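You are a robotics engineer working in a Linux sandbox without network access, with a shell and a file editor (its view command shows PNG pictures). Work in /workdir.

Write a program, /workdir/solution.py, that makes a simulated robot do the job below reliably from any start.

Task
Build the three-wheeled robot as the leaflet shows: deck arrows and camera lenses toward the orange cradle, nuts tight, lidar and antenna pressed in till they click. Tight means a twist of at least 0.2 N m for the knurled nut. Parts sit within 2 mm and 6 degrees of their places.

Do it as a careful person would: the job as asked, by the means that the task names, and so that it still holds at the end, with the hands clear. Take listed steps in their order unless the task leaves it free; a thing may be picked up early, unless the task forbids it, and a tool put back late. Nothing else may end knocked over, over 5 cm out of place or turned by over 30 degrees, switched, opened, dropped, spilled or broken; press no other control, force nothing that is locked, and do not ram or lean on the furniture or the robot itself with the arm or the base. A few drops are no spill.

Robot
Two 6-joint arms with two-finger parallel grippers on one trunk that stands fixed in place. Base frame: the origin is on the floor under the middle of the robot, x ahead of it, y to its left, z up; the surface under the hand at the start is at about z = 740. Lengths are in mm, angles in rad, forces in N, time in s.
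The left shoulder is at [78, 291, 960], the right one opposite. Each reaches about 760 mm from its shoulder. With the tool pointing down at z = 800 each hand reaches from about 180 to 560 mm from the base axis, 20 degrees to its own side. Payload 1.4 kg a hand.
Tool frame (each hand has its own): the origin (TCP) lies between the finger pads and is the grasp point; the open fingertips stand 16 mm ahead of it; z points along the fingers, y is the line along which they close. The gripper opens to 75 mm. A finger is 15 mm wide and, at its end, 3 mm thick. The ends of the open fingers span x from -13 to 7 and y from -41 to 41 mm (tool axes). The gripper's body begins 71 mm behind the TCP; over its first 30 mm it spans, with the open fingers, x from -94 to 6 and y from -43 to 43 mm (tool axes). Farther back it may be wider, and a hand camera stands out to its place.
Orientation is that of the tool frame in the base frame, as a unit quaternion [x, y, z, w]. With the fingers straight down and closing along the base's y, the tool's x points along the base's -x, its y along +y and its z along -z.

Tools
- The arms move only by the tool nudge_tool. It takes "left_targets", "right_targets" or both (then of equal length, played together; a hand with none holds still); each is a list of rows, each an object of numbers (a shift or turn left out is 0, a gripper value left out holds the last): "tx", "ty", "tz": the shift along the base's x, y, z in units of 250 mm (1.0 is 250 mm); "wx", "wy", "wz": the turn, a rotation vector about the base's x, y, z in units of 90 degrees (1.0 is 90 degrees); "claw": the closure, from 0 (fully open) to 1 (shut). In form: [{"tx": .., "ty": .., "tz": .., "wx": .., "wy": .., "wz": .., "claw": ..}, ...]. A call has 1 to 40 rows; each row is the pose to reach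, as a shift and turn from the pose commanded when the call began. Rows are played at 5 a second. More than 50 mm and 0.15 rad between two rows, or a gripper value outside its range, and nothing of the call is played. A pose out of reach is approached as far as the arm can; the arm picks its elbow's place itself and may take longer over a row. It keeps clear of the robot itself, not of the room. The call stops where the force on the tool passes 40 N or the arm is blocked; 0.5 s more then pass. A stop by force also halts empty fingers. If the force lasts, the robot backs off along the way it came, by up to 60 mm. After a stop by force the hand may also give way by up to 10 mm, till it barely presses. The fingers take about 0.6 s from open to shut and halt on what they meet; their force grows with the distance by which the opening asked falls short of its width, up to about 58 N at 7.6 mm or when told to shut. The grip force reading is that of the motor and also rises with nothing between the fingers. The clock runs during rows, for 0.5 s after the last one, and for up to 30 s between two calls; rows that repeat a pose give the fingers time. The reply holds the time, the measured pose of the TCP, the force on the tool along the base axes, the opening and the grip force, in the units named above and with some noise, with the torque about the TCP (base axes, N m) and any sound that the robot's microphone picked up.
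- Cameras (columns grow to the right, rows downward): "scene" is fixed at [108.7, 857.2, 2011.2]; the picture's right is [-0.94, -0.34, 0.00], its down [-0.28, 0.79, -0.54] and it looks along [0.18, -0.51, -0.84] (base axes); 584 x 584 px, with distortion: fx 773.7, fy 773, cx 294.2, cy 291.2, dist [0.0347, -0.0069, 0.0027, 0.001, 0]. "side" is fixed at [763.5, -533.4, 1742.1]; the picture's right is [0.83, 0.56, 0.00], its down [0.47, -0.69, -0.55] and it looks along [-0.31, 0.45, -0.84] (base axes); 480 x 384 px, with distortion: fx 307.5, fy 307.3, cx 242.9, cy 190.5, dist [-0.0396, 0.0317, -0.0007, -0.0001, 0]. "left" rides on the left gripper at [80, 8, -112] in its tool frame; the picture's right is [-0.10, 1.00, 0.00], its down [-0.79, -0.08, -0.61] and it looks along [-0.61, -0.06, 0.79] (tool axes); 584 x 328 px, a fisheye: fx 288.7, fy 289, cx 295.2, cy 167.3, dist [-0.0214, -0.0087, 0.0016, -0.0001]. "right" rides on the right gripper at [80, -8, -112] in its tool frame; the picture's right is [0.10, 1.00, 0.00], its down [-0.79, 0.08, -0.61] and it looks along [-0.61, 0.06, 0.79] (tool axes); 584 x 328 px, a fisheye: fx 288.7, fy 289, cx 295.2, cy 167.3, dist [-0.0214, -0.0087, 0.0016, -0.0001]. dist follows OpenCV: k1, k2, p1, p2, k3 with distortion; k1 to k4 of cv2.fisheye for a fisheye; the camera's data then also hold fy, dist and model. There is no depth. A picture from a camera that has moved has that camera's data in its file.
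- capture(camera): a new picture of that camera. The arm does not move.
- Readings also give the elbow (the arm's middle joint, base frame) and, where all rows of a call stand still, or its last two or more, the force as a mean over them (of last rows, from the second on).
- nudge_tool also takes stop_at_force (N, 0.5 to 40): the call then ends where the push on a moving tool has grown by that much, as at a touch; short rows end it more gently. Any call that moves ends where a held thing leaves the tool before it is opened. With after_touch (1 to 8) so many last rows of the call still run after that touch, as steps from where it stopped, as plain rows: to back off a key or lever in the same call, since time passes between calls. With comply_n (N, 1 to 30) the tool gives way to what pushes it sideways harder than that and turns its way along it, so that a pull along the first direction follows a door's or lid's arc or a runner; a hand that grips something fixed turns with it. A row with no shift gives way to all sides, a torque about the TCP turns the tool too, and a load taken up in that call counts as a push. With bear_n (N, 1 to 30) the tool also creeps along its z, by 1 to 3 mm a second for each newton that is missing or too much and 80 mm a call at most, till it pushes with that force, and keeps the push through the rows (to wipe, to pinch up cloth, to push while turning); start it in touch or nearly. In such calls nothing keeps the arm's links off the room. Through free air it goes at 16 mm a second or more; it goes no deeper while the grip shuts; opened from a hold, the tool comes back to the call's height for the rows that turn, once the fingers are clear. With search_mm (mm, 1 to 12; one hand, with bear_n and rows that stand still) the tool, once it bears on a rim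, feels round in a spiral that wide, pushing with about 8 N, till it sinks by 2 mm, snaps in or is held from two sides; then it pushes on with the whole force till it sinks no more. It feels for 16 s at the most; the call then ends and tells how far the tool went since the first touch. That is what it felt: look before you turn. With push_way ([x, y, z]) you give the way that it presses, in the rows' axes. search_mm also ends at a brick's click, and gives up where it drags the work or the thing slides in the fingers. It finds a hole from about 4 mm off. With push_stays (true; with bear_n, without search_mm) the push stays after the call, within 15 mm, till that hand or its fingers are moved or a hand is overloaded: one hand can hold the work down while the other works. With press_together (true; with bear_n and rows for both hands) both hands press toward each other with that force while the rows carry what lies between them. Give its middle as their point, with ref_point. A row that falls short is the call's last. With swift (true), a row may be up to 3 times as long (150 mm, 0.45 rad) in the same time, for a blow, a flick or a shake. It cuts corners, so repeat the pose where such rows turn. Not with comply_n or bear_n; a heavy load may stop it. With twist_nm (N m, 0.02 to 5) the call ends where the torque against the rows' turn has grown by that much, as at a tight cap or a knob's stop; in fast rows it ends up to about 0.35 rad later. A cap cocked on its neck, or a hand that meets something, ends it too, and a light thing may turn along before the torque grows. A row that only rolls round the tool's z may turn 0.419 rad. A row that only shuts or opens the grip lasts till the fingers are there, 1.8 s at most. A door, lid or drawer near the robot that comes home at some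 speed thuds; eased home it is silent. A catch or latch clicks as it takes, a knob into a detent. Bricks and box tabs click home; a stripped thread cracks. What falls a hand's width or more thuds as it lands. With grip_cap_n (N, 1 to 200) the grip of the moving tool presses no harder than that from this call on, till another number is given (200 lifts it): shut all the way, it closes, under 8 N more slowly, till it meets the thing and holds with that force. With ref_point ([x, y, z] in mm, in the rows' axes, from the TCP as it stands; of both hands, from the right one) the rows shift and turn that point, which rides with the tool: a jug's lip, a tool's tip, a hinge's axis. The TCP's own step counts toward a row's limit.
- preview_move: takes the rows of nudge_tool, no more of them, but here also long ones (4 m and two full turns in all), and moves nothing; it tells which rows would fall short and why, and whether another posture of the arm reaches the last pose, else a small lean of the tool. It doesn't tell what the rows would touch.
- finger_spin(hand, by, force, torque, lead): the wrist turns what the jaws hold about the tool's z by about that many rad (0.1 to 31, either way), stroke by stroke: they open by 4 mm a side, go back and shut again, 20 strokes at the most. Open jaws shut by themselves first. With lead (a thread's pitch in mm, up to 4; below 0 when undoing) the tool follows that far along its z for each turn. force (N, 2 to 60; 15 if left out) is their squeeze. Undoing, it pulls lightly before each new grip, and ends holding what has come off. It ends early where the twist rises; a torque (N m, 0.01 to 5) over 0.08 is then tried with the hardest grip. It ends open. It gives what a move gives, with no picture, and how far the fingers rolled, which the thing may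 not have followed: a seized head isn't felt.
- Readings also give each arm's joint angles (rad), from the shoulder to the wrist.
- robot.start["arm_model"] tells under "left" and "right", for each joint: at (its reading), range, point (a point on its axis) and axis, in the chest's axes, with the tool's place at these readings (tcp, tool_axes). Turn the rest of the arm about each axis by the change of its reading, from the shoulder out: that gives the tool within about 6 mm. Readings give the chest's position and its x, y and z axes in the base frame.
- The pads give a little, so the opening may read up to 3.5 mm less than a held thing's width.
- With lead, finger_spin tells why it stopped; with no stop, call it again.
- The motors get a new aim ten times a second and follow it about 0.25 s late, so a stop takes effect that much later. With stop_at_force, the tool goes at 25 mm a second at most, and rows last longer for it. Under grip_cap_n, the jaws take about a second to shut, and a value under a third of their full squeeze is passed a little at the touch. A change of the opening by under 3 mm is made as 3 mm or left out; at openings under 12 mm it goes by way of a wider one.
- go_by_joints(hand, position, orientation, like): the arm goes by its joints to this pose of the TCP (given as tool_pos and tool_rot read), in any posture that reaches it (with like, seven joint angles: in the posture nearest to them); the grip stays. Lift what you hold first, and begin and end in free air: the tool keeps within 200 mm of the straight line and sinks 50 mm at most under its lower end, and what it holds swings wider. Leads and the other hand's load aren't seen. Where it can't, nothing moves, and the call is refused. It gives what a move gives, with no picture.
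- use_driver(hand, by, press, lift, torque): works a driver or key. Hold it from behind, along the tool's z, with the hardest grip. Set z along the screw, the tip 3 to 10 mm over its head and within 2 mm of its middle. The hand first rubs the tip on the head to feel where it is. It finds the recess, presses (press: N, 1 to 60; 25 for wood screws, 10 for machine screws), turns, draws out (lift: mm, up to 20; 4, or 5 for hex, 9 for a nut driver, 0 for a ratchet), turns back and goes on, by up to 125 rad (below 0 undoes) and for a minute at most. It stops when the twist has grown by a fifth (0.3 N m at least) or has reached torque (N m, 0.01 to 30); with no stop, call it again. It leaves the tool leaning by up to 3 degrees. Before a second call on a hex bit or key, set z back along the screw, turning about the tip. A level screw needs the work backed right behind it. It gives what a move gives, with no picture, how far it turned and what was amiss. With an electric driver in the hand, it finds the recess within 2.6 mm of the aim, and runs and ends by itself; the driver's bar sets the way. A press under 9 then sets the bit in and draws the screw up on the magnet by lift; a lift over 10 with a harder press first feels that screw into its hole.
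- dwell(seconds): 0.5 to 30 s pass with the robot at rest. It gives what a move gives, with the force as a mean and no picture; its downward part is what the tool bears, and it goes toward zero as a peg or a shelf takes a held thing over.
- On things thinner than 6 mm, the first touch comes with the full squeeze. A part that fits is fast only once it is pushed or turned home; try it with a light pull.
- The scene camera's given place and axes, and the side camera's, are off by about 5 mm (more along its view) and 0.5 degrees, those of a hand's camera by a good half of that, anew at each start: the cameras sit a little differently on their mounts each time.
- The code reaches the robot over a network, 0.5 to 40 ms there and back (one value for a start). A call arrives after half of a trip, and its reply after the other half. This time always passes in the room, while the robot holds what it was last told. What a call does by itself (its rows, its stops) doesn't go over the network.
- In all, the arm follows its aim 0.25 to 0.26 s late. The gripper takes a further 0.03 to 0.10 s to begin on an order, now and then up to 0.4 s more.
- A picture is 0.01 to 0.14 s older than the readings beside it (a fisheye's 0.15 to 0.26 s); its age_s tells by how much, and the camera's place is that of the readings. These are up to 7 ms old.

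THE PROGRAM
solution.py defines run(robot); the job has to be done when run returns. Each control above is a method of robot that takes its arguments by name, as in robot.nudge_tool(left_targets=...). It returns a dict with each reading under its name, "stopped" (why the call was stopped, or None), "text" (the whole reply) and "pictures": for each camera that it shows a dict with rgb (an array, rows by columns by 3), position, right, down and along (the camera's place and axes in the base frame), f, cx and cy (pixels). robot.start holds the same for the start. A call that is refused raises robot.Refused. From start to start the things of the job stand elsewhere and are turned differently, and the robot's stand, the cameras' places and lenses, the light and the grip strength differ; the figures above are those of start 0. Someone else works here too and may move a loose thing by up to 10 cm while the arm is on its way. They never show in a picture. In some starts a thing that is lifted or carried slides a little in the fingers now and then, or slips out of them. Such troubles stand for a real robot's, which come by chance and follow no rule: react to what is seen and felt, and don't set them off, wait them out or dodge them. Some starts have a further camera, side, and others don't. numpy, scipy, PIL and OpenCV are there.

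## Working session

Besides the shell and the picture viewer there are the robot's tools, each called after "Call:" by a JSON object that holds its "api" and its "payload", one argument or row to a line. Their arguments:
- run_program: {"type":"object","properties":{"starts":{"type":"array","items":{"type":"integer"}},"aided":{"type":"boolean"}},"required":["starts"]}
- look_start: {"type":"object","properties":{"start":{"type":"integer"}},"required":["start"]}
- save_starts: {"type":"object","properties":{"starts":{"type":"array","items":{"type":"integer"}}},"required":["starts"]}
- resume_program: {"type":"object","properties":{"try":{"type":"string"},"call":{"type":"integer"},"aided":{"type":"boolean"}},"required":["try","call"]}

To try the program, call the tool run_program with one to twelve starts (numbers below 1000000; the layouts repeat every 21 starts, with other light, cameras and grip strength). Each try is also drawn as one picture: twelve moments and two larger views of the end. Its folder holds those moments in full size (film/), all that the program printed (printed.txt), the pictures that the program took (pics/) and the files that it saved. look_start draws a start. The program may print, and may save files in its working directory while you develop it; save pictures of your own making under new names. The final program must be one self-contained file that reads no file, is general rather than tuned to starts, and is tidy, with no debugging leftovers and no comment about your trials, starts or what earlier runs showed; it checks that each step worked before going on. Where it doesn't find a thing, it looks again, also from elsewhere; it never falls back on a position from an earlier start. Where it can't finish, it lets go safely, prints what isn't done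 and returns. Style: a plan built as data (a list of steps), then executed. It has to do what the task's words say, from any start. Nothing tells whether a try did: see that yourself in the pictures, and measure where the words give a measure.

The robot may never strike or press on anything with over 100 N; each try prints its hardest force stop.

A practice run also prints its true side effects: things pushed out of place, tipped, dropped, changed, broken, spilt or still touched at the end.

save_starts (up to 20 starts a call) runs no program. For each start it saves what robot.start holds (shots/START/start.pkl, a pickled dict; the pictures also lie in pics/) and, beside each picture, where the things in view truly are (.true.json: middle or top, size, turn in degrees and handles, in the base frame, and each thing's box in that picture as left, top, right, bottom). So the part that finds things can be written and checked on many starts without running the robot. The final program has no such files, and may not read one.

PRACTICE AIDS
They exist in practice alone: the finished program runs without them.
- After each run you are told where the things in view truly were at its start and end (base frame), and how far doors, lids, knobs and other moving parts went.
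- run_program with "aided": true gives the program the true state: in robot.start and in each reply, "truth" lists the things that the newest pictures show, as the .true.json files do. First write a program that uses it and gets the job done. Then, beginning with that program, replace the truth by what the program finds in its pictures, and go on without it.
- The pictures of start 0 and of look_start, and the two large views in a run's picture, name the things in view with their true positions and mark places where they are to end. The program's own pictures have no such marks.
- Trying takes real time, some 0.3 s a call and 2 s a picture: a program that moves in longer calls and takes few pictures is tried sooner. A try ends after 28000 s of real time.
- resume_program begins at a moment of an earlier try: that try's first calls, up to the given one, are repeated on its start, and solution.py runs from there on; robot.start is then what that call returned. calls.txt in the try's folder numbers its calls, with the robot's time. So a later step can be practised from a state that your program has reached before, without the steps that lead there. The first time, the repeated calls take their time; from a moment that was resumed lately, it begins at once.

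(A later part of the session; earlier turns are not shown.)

```bash
cd /workdir; ls runs/041_start228; cat runs/041_start228/printed.txt; tail -3 runs/041_start228/calls.txt | cut -c1-200; dmesg 2>/dev/null | tail -5; cat n; cat src/i_grasps.py
```

```text
calls.txt
film
film.png
pics
printed.txt
solution.py
59 102.7 s dwell
60 102.7 s capture
61 102.8 s capture
#!/bin/bash
# n [run] [grep -v pattern]: short notes of a run
d=$(ls -d /workdir/runs/${1:-}* | tail -1); echo $d; grep -v " fit \|candidate\|found ${2:+\\|$2}" $d/notes.txt | sed 's/  */ /g' | cut -c1-${W:-200}
# ---------------------------------------------------------------- grasps and moves

HOVER, DETOUR, GRAZE = 45.0, 2.5, -2.0
NUT_WIDTH, NUT_FREE = 26.2, 37.5
ACROSS = turn("z", np.pi / 2)
PAD = np.array([(4.9, 13.3), (-3.6, 13.3), (-22, -8), (4.9, -8)])
LOW_BALLS = np.array([(82, 0, -115, 18), (5, 0, 14.5, 1.5), (-3, 0, 14.5, 1.5), (-85, 0, -66, 14), (-44, 0, -165, 35)])
PINCHES = turn("y", np.pi - radians(np.arange(42, 63, 2))) @ shift(4.6, 0, -14.3)

# Pairs of faces that the pads can take: the frame between them, whose y is the line of closing, then their
# distance and their half sizes along x and z. A cylinder is touched along a line, so one half size is 0.
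HANDLES = {
    "drive": [(np.eye(4), 35.1, 13.5, 14.4),
              *((shift(29.2) @ turn("x", radians(roll)), 51.2, 9.5, 0) for roll in range(-36, 37, 9))],
    "short": [(np.eye(4), 14, 0, 15)],
    "long": [(np.eye(4), 14, 0, 25)],
    "lower": [(shift(-8.1, 0, 10) @ ACROSS, 42.4, 39, 6), (shift(52.1, 0, 7.5) @ ACROSS, 40.4, 31, 3.5),
              (shift(52.1, 0, 7.5), 62.4, 20, 3.5), *((shift(-8.1, y, 10), 2.3, 12, 6) for y in (-38.1, 38.1))],
    "upper": [*((shift(z=10.5) @ way, 37, 0, 6.5) for way in ROUND[:12]), (shift(57.9, 0, 7.5) @ ACROSS, 30.3, 36, 3.5)],
    "nut": [(shift(z=11.65), NUT_WIDTH, 0, 5.3)],
    "battery": [(shift(z=15) @ ACROSS, 35.3, 35.5, 15), (shift(z=15), 71, 17.6, 15)],
    "computer": [(shift(z=8.35) @ ACROSS, 33, 27.6, 8.35), (shift(z=8.35), 55.2, 16.5, 8.35)],
    "stereo": [(shift(z=14) @ ACROSS, 22.6, 14, 14), (shift(z=14), 64.6, 11.3, 14)],
    "lidar": [(shift(z=32.8), 46.2, 0, 10.5)],
    "antenna": [(shift(z=48), 8.3, 0, 20)],
}


class Grasps:
    """The tool poses, in a part's frame, at which the pads hold it firmly and nothing else of the hand touches it."""

    def __init__(self, kind):
        shape, found, pad = SHAPES[kind], [], ConvexHull(PAD).equations
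        leans = turn("y", np.pi + radians(np.arange(-135, 136, 7.5)))
        for frame, width, half_x, half_z in HANDLES[kind]:
            face = np.array([(x, 0, z) for x in np.arange(-half_x, half_x + 0.1, 1.5) for z in np.arange(-half_z, half_z + 0.1, 0.5)])
            heights = np.linspace(-half_z, half_z, 2 * int(half_z / 6) + 3) if half_z else [0]
            anchors = [(0, 0, z) for z in heights] + [(x, 0, half_z / 2) for x in (5 - half_x, half_x - 5) if half_x > 15]
            depths = shift(z=[-4.5, -8, -11.5] if half_x * half_z == 0 else [-7.5, -11])[:, None, None, None]
            tools = (pose(at=anchors)[:, None, None] @ leans[:, None] @ HALF_TURNS @ depths).reshape(-1, 4, 4)
            points = carry(inverse(tools), face)[..., ::2]
            touch = (points @ pad[:, :2].T + pad[:, 2] < 0).all(-1)[..., None]
            count = touch.sum(1) + 1e-6
            middle = (points * touch).sum(1) / count
            extent = np.sqrt(((points - middle[:, None]) ** 2 * touch).sum((1, 2)) / count[:, 0])
            tools = frame @ tools
            balls = placed(tools, hand_balls("left", width + 5))
            gap = (shape.distance(balls[..., :3].reshape(-1, 3)).reshape(len(tools), -1) - balls[..., 3]).min(1)
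            lever = norm(tools[:, :3, 3] + 7 * tools[:, :3, 2] - shape.middle, axis=1)
            cost = ((3.5 / np.maximum(extent, 0.1)) ** 2 + (lever / 40) ** 2 + (max(width - 55, 0) / 9) ** 2
                    + 2 * (width < 6) + 2 * abs(frame[2, 1]) + 0.7 * (half_z == 0))
            found += [(tools[k], width, cost[k]) for k in np.flatnonzero((extent > 1.9) & (gap > 0.5))]
        tools, widths, costs = (np.array(column) for column in zip(*found))
        signs = ((KINDS[kind].turns[:, None] @ tools) * np.sqrt(np.arange(2, 18)).reshape(4, 4)).sum((2, 3)).min(0)
        unlike = np.unique(signs.round(5), return_index=True)[1]
        self.tools, self.widths, self.costs = tools[unlike], widths[unlike], costs[unlike]


@dataclass
class Move:
    """One pick and one put of a part: at its seat if final, else on the bench."""
    arm: Arm
    grasp: np.ndarray
    width: float
    target: np.ndarray
    final: bool
    cost: float


class Planner:
    """Chooses hand and grasp for taking a part to its seat, or to a spot on the bench from which that is easier."""

    def __init__(self, rig):
        self.rig, self.sight, self.grasps = rig, rig.sight, {kind: Grasps(kind) for kind in HANDLES}

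    def costs(self, body, frames, grasps, widths, rise=HOVER, careful=True, stretch=8):
        """For each arm, part frame and grasp, how awkward it is to come down on the part from that far above."""
        tools = frames[:, None] @ grasps
        low = (tools[..., 2, :] @ np.c_[LOW_BALLS[:, :3], np.ones(len(LOW_BALLS))].T - LOW_BALLS[:, 3]).min(-1)
        index = np.nonzero((low > BENCH + GRAZE) & (tools[..., 2, 2] < 0.05) & (abs(tools[..., 2, 1]) < 0.7))
        costs = np.full((2, *tools.shape[:2]), np.inf)
        for arm, cost in zip(self.rig.arms.values(), costs):
            ends = arm.joints_for(shift(z=[0, rise])[:, None] @ tools[index])
            cost[index] = arm.strain(ends).mean(0) + 0.8 * (1 + tools[index][:, 2, 2]) + 2 * tools[index][:, 2, 1] ** 2
            elbow = np.nan_to_num(ends[..., 2]).min(0)
            cost[index] += stretch * (np.maximum(1.05 - elbow, 0) ** 2 + np.maximum(1.4 - elbow, 0) ** 2 / 25)
            if careful:
                space, gaps = Space(arm, skip=[body]), np.where(np.isfinite(cost), FAR, GRAZE)
                for height, width in itertools.product(rise * np.linspace(0, 1, 3 + int(rise / 40)) ** 1.5, set(widths)):
                    open_ = np.argwhere((gaps > GRAZE) & (widths == width))
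                    for first in range(0, len(open_), 1000):
                        chunk = tuple(open_[first:first + 1000].T)
                        found = space.clearance(arm.joints_for(backed(tools[chunk], height)), min(width + 7, OPEN), loaded=False)
                        gaps[chunk] = np.minimum(gaps[chunk], np.nan_to_num(found, nan=GRAZE))
                cost += np.where(gaps > GRAZE, np.maximum(6 - gaps, 0) ** 2 / 14 + 8 * np.maximum(1 - gaps, 0), np.inf)
        return costs

    def spots(self, body):
        """Part frames at free places, indexed by place and heading, then by turns that don't matter; and their costs."""
        sight, shape, known = self.sight, body.shape, KINDS[body.kind]
        places = np.mgrid[215:620:13, -600:600:13, BENCH:BENCH + 1].reshape(3, -1).T + np.r_[sight.random.uniform(0, 13, 2), 0]
        if body.kind in DECKS:
            places[:80] = carry(sight.station, DECK_RACKS.repeat(40, 0) + sight.random.uniform(-1, 1, (80, 3)) * (28, 24, 0))
        reach = norm((shape.edge_points - shape.middle)[:, :2], axis=1).max()
        disc = np.mgrid[-96:97:12, -96:97:12, 9:10].reshape(3, -1).T
        disc = np.vstack([disc[norm(disc[:, :2], axis=1) < reach], *carry(ROUND, [(reach, 0, 9), (reach, 0, 60)])])
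        balls = placed(pose(at=places), np.c_[disc, np.zeros(len(disc))])
        room = Space(self.rig.arms["left"], skip=[body]).gaps(balls, floor=1).min(1)
        room[:80] *= 2 if body.kind in DECKS else 1
        room[~sight.on_bench(places, reach + 25)] = 0
        far = np.array([norm((places - arm_base(hand))[:, :2], axis=1) for hand in HANDS])
        chosen, free = [], room > 6.5
        for distance in [far.max(0), *far] * 6:
            if free.any():
                chosen.append(np.where(free, abs(distance - 400) / 10 - np.minimum(room, 25), np.inf).argmin())
                free &= norm(places - places[chosen[-1]], axis=1) > 30 + 3 * len(chosen)
        stance = known.stances[0] @ shift(*-shape.middle)
        stance = shift(z=-carry(stance, shape.corners)[:, 2].min()) @ stance
        headings = UPRIGHT if len(known.turns) >= len(ROUND) else ROUND[:len(ROUND) // len(known.turns)]
        frames = pose(at=places[chosen])[:, None, None] @ headings[:, None] @ stance @ known.turns
        return frames.reshape(-1, len(known.turns), 4, 4), np.repeat(np.maximum(25 - room[chosen], 0) / 15, len(headings))

    def plan(self, body, seats, seat_costs, rise, whim):
        """The first move of the cheapest way to any of these seat frames; None if the part cannot be taken where it is.

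        The costs of the picks are blurred by the whim, so that a further try is not the same as the last.
        """
        grasps, turns = self.grasps[body.kind], KINDS[body.kind].turns
        picks = self.costs(body, self.sight.where(body) @ turns, grasps.tools, grasps.widths)
        picks += whim * self.sight.random.random(picks.shape) + whim * self.sight.random.random((2, 1, 1))
        puts = self.costs(body, seats, grasps.tools, grasps.widths, rise, stretch=50) + seat_costs[..., None]
        ranks = [(costs.min((0, 1)) + grasps.costs) for costs in (picks, puts)]
        if not np.isfinite(ranks[0]).any():
            return None
        chosen = np.unique([np.argsort(rank)[:150] for rank in (*ranks, (picks.min(1) + puts.min(1)).min(0) + grasps.costs)])
        picks, puts, effort = picks[..., chosen], puts[..., chosen], grasps.costs[chosen]
        tools, widths = grasps.tools[chosen], grasps.widths[chosen]
        taken, seated = picks.min(1) + effort, puts.min(1)
        onward = seated
        if (taken + seated).min() >= ranks[0].min() + ranks[1].min() + DETOUR:
            spots, spot_costs = self.spots(body)
            rests = self.costs(body, spots.reshape(-1, 4, 4), tools, widths, careful=False).reshape(2, *spots.shape[:2], len(chosen))
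            checked = set()
            while len(spots):
                onward, rest = seated, rests.min(2)
                for _ in range(2):
                    values = (rest + (onward + effort)[:, None]).min((0, 2)) + spot_costs + DETOUR
                    detours = rest + values[:, None]
                    onward = np.minimum(seated, detours.min(1))
                side, grasp = np.unravel_index((taken + onward).argmin(), taken.shape)
                spot = detours[side, :, grasp].argmin()
                if spot in checked or seated[side, grasp] <= onward[side, grasp]:
                    break
                checked.add(spot)
                rests[:, spot] = self.costs(body, spots[spot], tools, widths)
        total = taken + onward
        note("plan", body.kind, "direct", (taken + seated).min(), "best", total.min(), "pick", ranks[0].min(), "seat", ranks[1].min())  #dbg
        if not np.isfinite(total).any():
            raise Trouble(f"no grasp takes the {body.name} to its place")
        side, grasp = np.unravel_index(total.argmin(), total.shape)
        final = seated[side, grasp] <= onward[side, grasp]
        target = seats[puts[side, :, grasp].argmin()] if final else spots[spot, rests[side, spot, :, grasp].argmin()]
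        spun = turns[picks[side, :, grasp].argmin()]
        return Move(self.rig.arms[HANDS[side]], spun @ tools[grasp], widths[grasp], target @ inverse(spun), final, total.min())

    def stroke(self, body, seat):
        """A long and easy clockwise turn of the nut.

        Gives the arm, its first tool pose from the nut's foot, the angle, and the height of that foot over the seat
        at which the hand stops following it down, so as to pass over whatever stands beside it.
        """
        grasps, turns = self.grasps[body.kind], np.concatenate([ROUND[::-1]] * 2)
        costs = self.costs(body, pose(at=seat[:3, 3]) @ ROUND[::-1], grasps.tools, grasps.widths + 5, 8, stretch=0)
        costs = np.tile(costs, (1, 2, 1)) + grasps.costs + np.where(grasps.tools[:, 2, 2] < -0.68, 0, 30)
        best = np.inf, None, None
        for count in range(3, 16):
            spans = sliding_window_view(costs, count, 1)
            effort = (spans.mean(-1) + 6) / (count - 1)
            side, first, grasp = np.unravel_index(effort.argmin(), effort.shape)
            if effort.min() < best[0]:
                best = effort.min(), self.rig.arms[HANDS[side]], turns[first] @ grasps.tools[grasp], (count - 1) * radians(15)
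        if best[1] is None:
            raise Trouble(f"no hand can turn the {body.name}")
        _, arm, first, span = best
        postures = arm.joints_for(pose(at=seat[:3, 3]) @ turn("z", np.linspace(0, -span, 30)) @ first)
        gap = min(Space(arm, skip=[body]).clearance(postures, NUT_FREE + more, loaded=False).min() for more in (0, 4, 8))
        return arm, first, span, min(4 - gap, 3.5)

    def haul(self, body, whim):
        """The arm, a pinch that bites past the part's nearer flank however askew, its width, and a free way to drag it nearer."""
        frame, tools, sizes = self.sight.where(body), [], []
        points, middle = carry(frame, body.shape.edge_points), carry(frame, body.shape.middle)
        heights = BENCH + np.maximum(np.array([0.6, 0.75, 0.9]) * np.ptp(points[:, 2]), 13)
        for heading, bite, height in itertools.product(turn("z", radians(np.arange(-90, 91, 6))), (5, 7, 9, 12, 16), heights):
            along, across = (points @ heading[:3, :2]).T
            tip = along[abs(across - (across.max() + across.min()) / 2) > np.ptp(across) / 2 - 0.7].min() + bite
            low, high = np.percentile(across[along < tip + 4], (0, 100))
            if high - low < OPEN - 7:
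                tools += list(heading @ shift(tip, (low + high) / 2, height) @ PINCHES)
                sizes += [(4 * np.ceil((high - low) / 4), bite)] * len(PINCHES)
        tools, (widths, bites) = np.reshape(tools, (-1, 4, 4)), np.reshape(sizes, (-1, 2)).T
        costs = self.costs(body, UPRIGHT, tools, widths, stretch=2)[:, 0] + 120 / bites + (np.maximum(widths - 52, 0) / 7) ** 2
        if not np.isfinite(costs).any():
            return None
        side, best = np.unravel_index((costs + whim * self.sight.random.random(costs.shape)).argmin(), costs.shape)
        arm = self.rig.arms[HANDS[side]]
        out = arm.outward(middle)
        ways = carry(turn("z", radians(np.arange(-75, 76, 15))), np.outer((-35, -55, -80), out)).reshape(-1, 3) + 2 * UP
        stages = pose(at=ways[:, None] * np.linspace(0.25, 1, 4)[:, None])
        room = Space(arm, skip=[body]).gaps(placed(stages, np.r_[middle, norm((points - middle)[:, :2], axis=1).max()][None]), floor=1)
        efforts = self.costs(body, stages.reshape(-1, 4, 4), tools[[best]], widths[[best]], 10, stretch=0)[side].reshape(len(ways), -1)
        efforts = np.minimum(efforts, 100).mean(1) + np.maximum(8 - room, 0).max((1, 2)) + ways @ out / 4
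        note("haul", arm.hand, "cost", costs[side, best], "bite", bites[best], "width", widths[best], "lean", np.degrees(np.arccos(-tools[best][2, 2])), np.degrees(arm.joints_for(tools[best])), "way", ways[efforts.argmin()], efforts.min(), room[efforts.argmin()].min())  #dbg
        return arm, inverse(frame) @ tools[best], widths[best], ways[efforts.argmin()]

    def spot_for(self, arm):
        """Where the arm can set down what it holds."""
        body = arm.load
        spots, spot_costs = self.spots(body)
        frames, grasp = spots.reshape(-1, 4, 4), inverse(self.sight.belief.values[body])
        for careful in (True, False):
            costs = self.costs(body, frames, grasp[None], np.array([arm.opening]), careful=careful)[HANDS.index(arm.hand), :, 0]
            if np.isfinite(costs).any():
                return frames[(costs + spot_costs.repeat(spots.shape[1])).argmin()]
        raise Trouble(f"there is no place to set the {body.name} down")
```

```bash
cd /workdir && wc -l src/*.py && cat src/i_grasps.py
```

```text
   153 src/a_math.py
   136 src/b_shapes.py
   176 src/c_parts.py
   515 src/d_vision.py
   223 src/e_search.py
   259 src/f_arm.py
   149 src/g_space.py
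   194 src/h_eyes.py
   225 src/i_grasps.py
   569 src/j_hands.py
    37 src/k_plan.py
  2636 total
# ---------------------------------------------------------------- grasps and moves

HOVER, DETOUR, GRAZE = 45.0, 2.5, -2.0
NUT_WIDTH, NUT_FREE = 26.2, 37.5
ACROSS = turn("z", np.pi / 2)
PAD = np.array([(4.9, 13.3), (-3.6, 13.3), (-22, -8), (4.9, -8)])
LOW_BALLS = np.array([(82, 0, -115, 18), (5, 0, 14.5, 1.5), (-3, 0, 14.5, 1.5), (-85, 0, -66, 14), (-44, 0, -165, 35)])
PINCHES = turn("y", np.pi - radians(np.arange(42, 63, 2))) @ shift(4.6, 0, -14.3)

# Pairs of faces that the pads can take: the frame between them, whose y is the line of closing, then their
# distance and their half sizes along x and z. A cylinder is touched along a line, so one half size is 0.
HANDLES = {
    "drive": [(np.eye(4), 35.1, 13.5, 14.4),
              *((shift(29.2) @ turn("x", radians(roll)), 51.2, 9.5, 0) for roll in range(-36, 37, 9))],
    "short": [(np.eye(4), 14, 0, 15)],
    "long": [(np.eye(4), 14, 0, 25)],
    "lower": [(shift(-8.1, 0, 10) @ ACROSS, 42.4, 39, 6), (shift(52.1, 0, 7.5) @ ACROSS, 40.4, 31, 3.5),
              (shift(52.1, 0, 7.5), 62.4, 20, 3.5), *((shift(-8.1, y, 10), 2.3, 12, 6) for y in (-38.1, 38.1))],
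    "upper": [*((shift(z=10.5) @ way, 37, 0, 6.5) for way in ROUND[:12]), (shift(57.9, 0, 7.5) @ ACROSS, 30.3, 36, 3.5)],
    "nut": [(shift(z=11.65), NUT_WIDTH, 0, 5.3)],
    "battery": [(shift(z=15) @ ACROSS, 35.3, 35.5, 15), (shift(z=15), 71, 17.6, 15)],
    "computer": [(shift(z=8.35) @ ACROSS, 33, 27.6, 8.35), (shift(z=8.35), 55.2, 16.5, 8.35)],
    "stereo": [(shift(z=14) @ ACROSS, 22.6, 14, 14), (shift(z=14), 64.6, 11.3, 14)],
    "lidar": [(shift(z=32.8), 46.2, 0, 10.5)],
    "antenna": [(shift(z=48), 8.3, 0, 20)],
}


class Grasps:
    """The tool poses, in a part's frame, at which the pads hold it firmly and nothing else of the hand touches it."""

    def __init__(self, kind):
        shape, found, pad = SHAPES[kind], [], ConvexHull(PAD).equations
        leans = turn("y", np.pi + radians(np.arange(-135, 136, 7.5)))
        for frame, width, half_x, half_z in HANDLES[kind]:
            face = np.array([(x, 0, z) for x in np.arange(-half_x, half_x + 0.1, 1.5) for z in np.arange(-half_z, half_z + 0.1, 0.5)])
            heights = np.linspace(-half_z, half_z, 2 * int(half_z / 6) + 3) if half_z else [0]
            anchors = [(0, 0, z) for z in heights] + [(x, 0, half_z / 2) for x in (5 - half_x, half_x - 5) if half_x > 15]
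            depths = shift(z=[-4.5, -8, -11.5] if half_x * half_z == 0 else [-7.5, -11])[:, None, None, None]
            tools = (pose(at=anchors)[:, None, None] @ leans[:, None] @ HALF_TURNS @ depths).reshape(-1, 4, 4)
            points = carry(inverse(tools), face)[..., ::2]
            touch = (points @ pad[:, :2].T + pad[:, 2] < 0).all(-1)[..., None]
            count = touch.sum(1) + 1e-6
            middle = (points * touch).sum(1) / count
            extent = np.sqrt(((points - middle[:, None]) ** 2 * touch).sum((1, 2)) / count[:, 0])
            tools = frame @ tools
            balls = placed(tools, hand_balls("left", width + 5))
            gap = (shape.distance(balls[..., :3].reshape(-1, 3)).reshape(len(tools), -1) - balls[..., 3]).min(1)
            lever = norm(tools[:, :3, 3] + 7 * tools[:, :3, 2] - shape.middle, axis=1)
            cost = ((3.5 / np.maximum(extent, 0.1)) ** 2 + (lever / 40) ** 2 + (max(width - 55, 0) / 9) ** 2
                    + 2 * (width < 6) + 2 * abs(frame[2, 1]) + 0.7 * (half_z == 0))
            found += [(tools[k], width, cost[k]) for k in np.flatnonzero((extent > 1.9) & (gap > 0.5))]
        tools, widths, costs = (np.array(column) for column in zip(*found))
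        signs = ((KINDS[kind].turns[:, None] @ tools) * np.sqrt(np.arange(2, 18)).reshape(4, 4)).sum((2, 3)).min(0)
        unlike = np.unique(signs.round(5), return_index=True)[1]
        self.tools, self.widths, self.costs = tools[unlike], widths[unlike], costs[unlike]


@dataclass
class Move:
    """One pick and one put of a part: at its seat if final, else on the bench."""
    arm: Arm
    grasp: np.ndarray
    width: float
    target: np.ndarray
    final: bool
    cost: float


class Planner:
    """Chooses hand and grasp for taking a part to its seat, or to a spot on the bench from which that is easier."""

    def __init__(self, rig):
        self.rig, self.sight, self.grasps = rig, rig.sight, {kind: Grasps(kind) for kind in HANDLES}

    def costs(self, body, frames, grasps, widths, rise=HOVER, careful=True, stretch=8):
        """For each arm, part frame and grasp, how awkward it is to come down on the part from that far above."""
        tools = frames[:, None] @ grasps
        low = (tools[..., 2, :] @ np.c_[LOW_BALLS[:, :3], np.ones(len(LOW_BALLS))].T - LOW_BALLS[:, 3]).min(-1)
        index = np.nonzero((low > BENCH + GRAZE) & (tools[..., 2, 2] < 0.05) & (abs(tools[..., 2, 1]) < 0.7))
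        costs = np.full((2, *tools.shape[:2]), np.inf)
        for arm, cost in zip(self.rig.arms.values(), costs):
            ends = arm.joints_for(shift(z=[0, rise])[:, None] @ tools[index])
            cost[index] = arm.strain(ends).mean(0) + 0.8 * (1 + tools[index][:, 2, 2]) + 2 * tools[index][:, 2, 1] ** 2
            elbow = np.nan_to_num(ends[..., 2]).min(0)
            cost[index] += stretch * (np.maximum(1.05 - elbow, 0) ** 2 + np.maximum(1.4 - elbow, 0) ** 2 / 25)
            if careful:
                space, gaps = Space(arm, skip=[body]), np.where(np.isfinite(cost), FAR, GRAZE)
                for height, width in itertools.product(rise * np.linspace(0, 1, 3 + int(rise / 40)) ** 1.5, set(widths)):
                    open_ = np.argwhere((gaps > GRAZE) & (widths == width))
                    for first in range(0, len(open_), 1000):
                        chunk = tuple(open_[first:first + 1000].T)
                        found = space.clearance(arm.joints_for(backed(tools[chunk], height)), min(width + 7, OPEN), loaded=False)
                        gaps[chunk] = np.minimum(gaps[chunk], np.nan_to_num(found, nan=GRAZE))
                cost += np.where(gaps > GRAZE, np.maximum(6 - gaps, 0) ** 2 / 14 + 8 * np.maximum(1 - gaps, 0), np.inf)
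        return costs

    def spots(self, body):
        """Part frames at free places, indexed by place and heading, then by turns that don't matter; and their costs."""
        sight, shape, known = self.sight, body.shape, KINDS[body.kind]
        places = np.mgrid[215:620:13, -600:600:13, BENCH:BENCH + 1].reshape(3, -1).T + np.r_[sight.random.uniform(0, 13, 2), 0]
        if body.kind in DECKS:
            places[:80] = carry(sight.station, DECK_RACKS.repeat(40, 0) + sight.random.uniform(-1, 1, (80, 3)) * (28, 24, 0))
        reach = norm((shape.edge_points - shape.middle)[:, :2], axis=1).max()
        disc = np.mgrid[-96:97:12, -96:97:12, 9:10].reshape(3, -1).T
        disc = np.vstack([disc[norm(disc[:, :2], axis=1) < reach], *carry(ROUND, [(reach, 0, 9), (reach, 0, 60)])])
        balls = placed(pose(at=places), np.c_[disc, np.zeros(len(disc))])
        room = Space(self.rig.arms["left"], skip=[body]).gaps(balls, floor=1).min(1)
        room[:80] *= 2 if body.kind in DECKS else 1
        room[~sight.on_bench(places, reach + 25)] = 0
        far = np.array([norm((places - arm_base(hand))[:, :2], axis=1) for hand in HANDS])
        chosen, free = [], room > 6.5
        for distance in [far.max(0), *far] * 6:
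            if free.any():
                chosen.append(np.where(free, abs(distance - 400) / 10 - np.minimum(room, 25), np.inf).argmin())
                free &= norm(places - places[chosen[-1]], axis=1) > 30 + 3 * len(chosen)
        stance = known.stances[0] @ shift(*-shape.middle)
        stance = shift(z=-carry(stance, shape.corners)[:, 2].min()) @ stance
        headings = UPRIGHT if len(known.turns) >= len(ROUND) else ROUND[:len(ROUND) // len(known.turns)]
        frames = pose(at=places[chosen])[:, None, None] @ headings[:, None] @ stance @ known.turns
        return frames.reshape(-1, len(known.turns), 4, 4), np.repeat(np.maximum(25 - room[chosen], 0) / 15, len(headings))

    def plan(self, body, seats, seat_costs, rise, whim):
        """The first move of the cheapest way to any of these seat frames; None if the part cannot be taken where it is.

        The costs of the picks are blurred by the whim, so that a further try is not the same as the last.
        """
        grasps, turns = self.grasps[body.kind], KINDS[body.kind].turns
        picks = self.costs(body, self.sight.where(body) @ turns, grasps.tools, grasps.widths)
        picks += whim * self.sight.random.random(picks.shape) + whim * self.sight.random.random((2, 1, 1))
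        puts = self.costs(body, seats, grasps.tools, grasps.widths, rise, stretch=50) + seat_costs[..., None]
        ranks = [(costs.min((0, 1)) + grasps.costs) for costs in (picks, puts)]
        if not np.isfinite(ranks[0]).any():
            return None
        chosen = np.unique([np.argsort(rank)[:150] for rank in (*ranks, (picks.min(1) + puts.min(1)).min(0) + grasps.costs)])
        picks, puts, effort = picks[..., chosen], puts[..., chosen], grasps.costs[chosen]
        tools, widths = grasps.tools[chosen], grasps.widths[chosen]
        taken, seated = picks.min(1) + effort, puts.min(1)
        onward = seated
        if (taken + seated).min() >= ranks[0].min() + ranks[1].min() + DETOUR:
            spots, spot_costs = self.spots(body)
            rests = self.costs(body, spots.reshape(-1, 4, 4), tools, widths, careful=False).reshape(2, *spots.shape[:2], len(chosen))
            checked = set()
            while len(spots):
                onward, rest = seated, rests.min(2)
                for _ in range(2):
                    values = (rest + (onward + effort)[:, None]).min((0, 2)) + spot_costs + DETOUR
                    detours = rest + values[:, None]
                    onward = np.minimum(seated, detours.min(1))
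                side, grasp = np.unravel_index((taken + onward).argmin(), taken.shape)
                spot = detours[side, :, grasp].argmin()
                if spot in checked or seated[side, grasp] <= onward[side, grasp]:
                    break
                checked.add(spot)
                rests[:, spot] = self.costs(body, spots[spot], tools, widths)
        total = taken + onward
        note("plan", body.kind, "direct", (taken + seated).min(), "best", total.min(), "pick", ranks[0].min(), "seat", ranks[1].min())  #dbg
        if not np.isfinite(total).any():
            raise Trouble(f"no grasp takes the {body.name} to its place")
        side, grasp = np.unravel_index(total.argmin(), total.shape)
        final = seated[side, grasp] <= onward[side, grasp]
        target = seats[puts[side, :, grasp].argmin()] if final else spots[spot, rests[side, spot, :, grasp].argmin()]
        spun = turns[picks[side, :, grasp].argmin()]
        return Move(self.rig.arms[HANDS[side]], spun @ tools[grasp], widths[grasp], target @ inverse(spun), final, total.min())

    def stroke(self, body, seat):
        """A long and easy clockwise turn of the nut.

        Gives the arm, its first tool pose from the nut's foot, the angle, and the height of that foot over the seat
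        at which the hand stops following it down, so as to pass over whatever stands beside it.
        """
        grasps, turns = self.grasps[body.kind], np.concatenate([ROUND[::-1]] * 2)
        costs = self.costs(body, pose(at=seat[:3, 3]) @ ROUND[::-1], grasps.tools, grasps.widths + 5, 8, stretch=0)
        costs = np.tile(costs, (1, 2, 1)) + grasps.costs + np.where(grasps.tools[:, 2, 2] < -0.68, 0, 30)
        best = np.inf, None, None
        for count in range(3, 16):
            spans = sliding_window_view(costs, count, 1)
            effort = (spans.mean(-1) + 6) / (count - 1)
            side, first, grasp = np.unravel_index(effort.argmin(), effort.shape)
            if effort.min() < best[0]:
                best = effort.min(), self.rig.arms[HANDS[side]], turns[first] @ grasps.tools[grasp], (count - 1) * radians(15)
        if best[1] is None:
            raise Trouble(f"no hand can turn the {body.name}")
        _, arm, first, span = best
        postures = arm.joints_for(pose(at=seat[:3, 3]) @ turn("z", np.linspace(0, -span, 30)) @ first)
        gap = min(Space(arm, skip=[body]).clearance(postures, NUT_FREE + more, loaded=False).min() for more in (0, 4, 8))
        return arm, first, span, min(4 - gap, 3.5)

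    def haul(self, body, whim):
        """The arm, a pinch that bites past the part's nearer flank however askew, its width, and a free way to drag it nearer."""
        frame, tools, sizes = self.sight.where(body), [], []
        points, middle = carry(frame, body.shape.edge_points), carry(frame, body.shape.middle)
        heights = BENCH + np.maximum(np.array([0.6, 0.75, 0.9]) * np.ptp(points[:, 2]), 13)
        for heading, bite, height in itertools.product(turn("z", radians(np.arange(-90, 91, 6))), (5, 7, 9, 12, 16), heights):
            along, across = (points @ heading[:3, :2]).T
            tip = along[abs(across - (across.max() + across.min()) / 2) > np.ptp(across) / 2 - 0.7].min() + bite
            low, high = np.percentile(across[along < tip + 4], (0, 100))
            if high - low < OPEN - 7:
                tools += list(heading @ shift(tip, (low + high) / 2, height) @ PINCHES)
                sizes += [(4 * np.ceil((high - low) / 4), bite)] * len(PINCHES)
        tools, (widths, bites) = np.reshape(tools, (-1, 4, 4)), np.reshape(sizes, (-1, 2)).T
        costs = self.costs(body, UPRIGHT, tools, widths, stretch=2)[:, 0] + 120 / bites + (np.maximum(widths - 52, 0) / 7) ** 2
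        if not np.isfinite(costs).any():
            return None
        side, best = np.unravel_index((costs + whim * self.sight.random.random(costs.shape)).argmin(), costs.shape)
        arm = self.rig.arms[HANDS[side]]
        out = arm.outward(middle)
        ways = carry(turn("z", radians(np.arange(-75, 76, 15))), np.outer((-35, -55, -80), out)).reshape(-1, 3) + 2 * UP
        stages = pose(at=ways[:, None] * np.linspace(0.25, 1, 4)[:, None])
        room = Space(arm, skip=[body]).gaps(placed(stages, np.r_[middle, norm((points - middle)[:, :2], axis=1).max()][None]), floor=1)
        efforts = self.costs(body, stages.reshape(-1, 4, 4), tools[[best]], widths[[best]], 10, stretch=0)[side].reshape(len(ways), -1)
        efforts = np.minimum(efforts, 100).mean(1) + np.maximum(8 - room, 0).max((1, 2)) + ways @ out / 4
        note("haul", arm.hand, "cost", costs[side, best], "bite", bites[best], "width", widths[best], "lean", np.degrees(np.arccos(-tools[best][2, 2])), np.degrees(arm.joints_for(tools[best])), "way", ways[efforts.argmin()], efforts.min(), room[efforts.argmin()].min())  #dbg
        return arm, inverse(frame) @ tools[best], widths[best], ways[efforts.argmin()]

    def spot_for(self, arm):
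        """Where the arm can set down what it holds."""
        body = arm.load
        spots, spot_costs = self.spots(body)
        frames, grasp = spots.reshape(-1, 4, 4), inverse(self.sight.belief.values[body])
        for careful in (True, False):
            costs = self.costs(body, frames, grasp[None], np.array([arm.opening]), careful=careful)[HANDS.index(arm.hand), :, 0]
            if np.isfinite(costs).any():
                return frames[(costs + spot_costs.repeat(spots.shape[1])).argmin()]
        raise Trouble(f"there is no place to set the {body.name} down")
```

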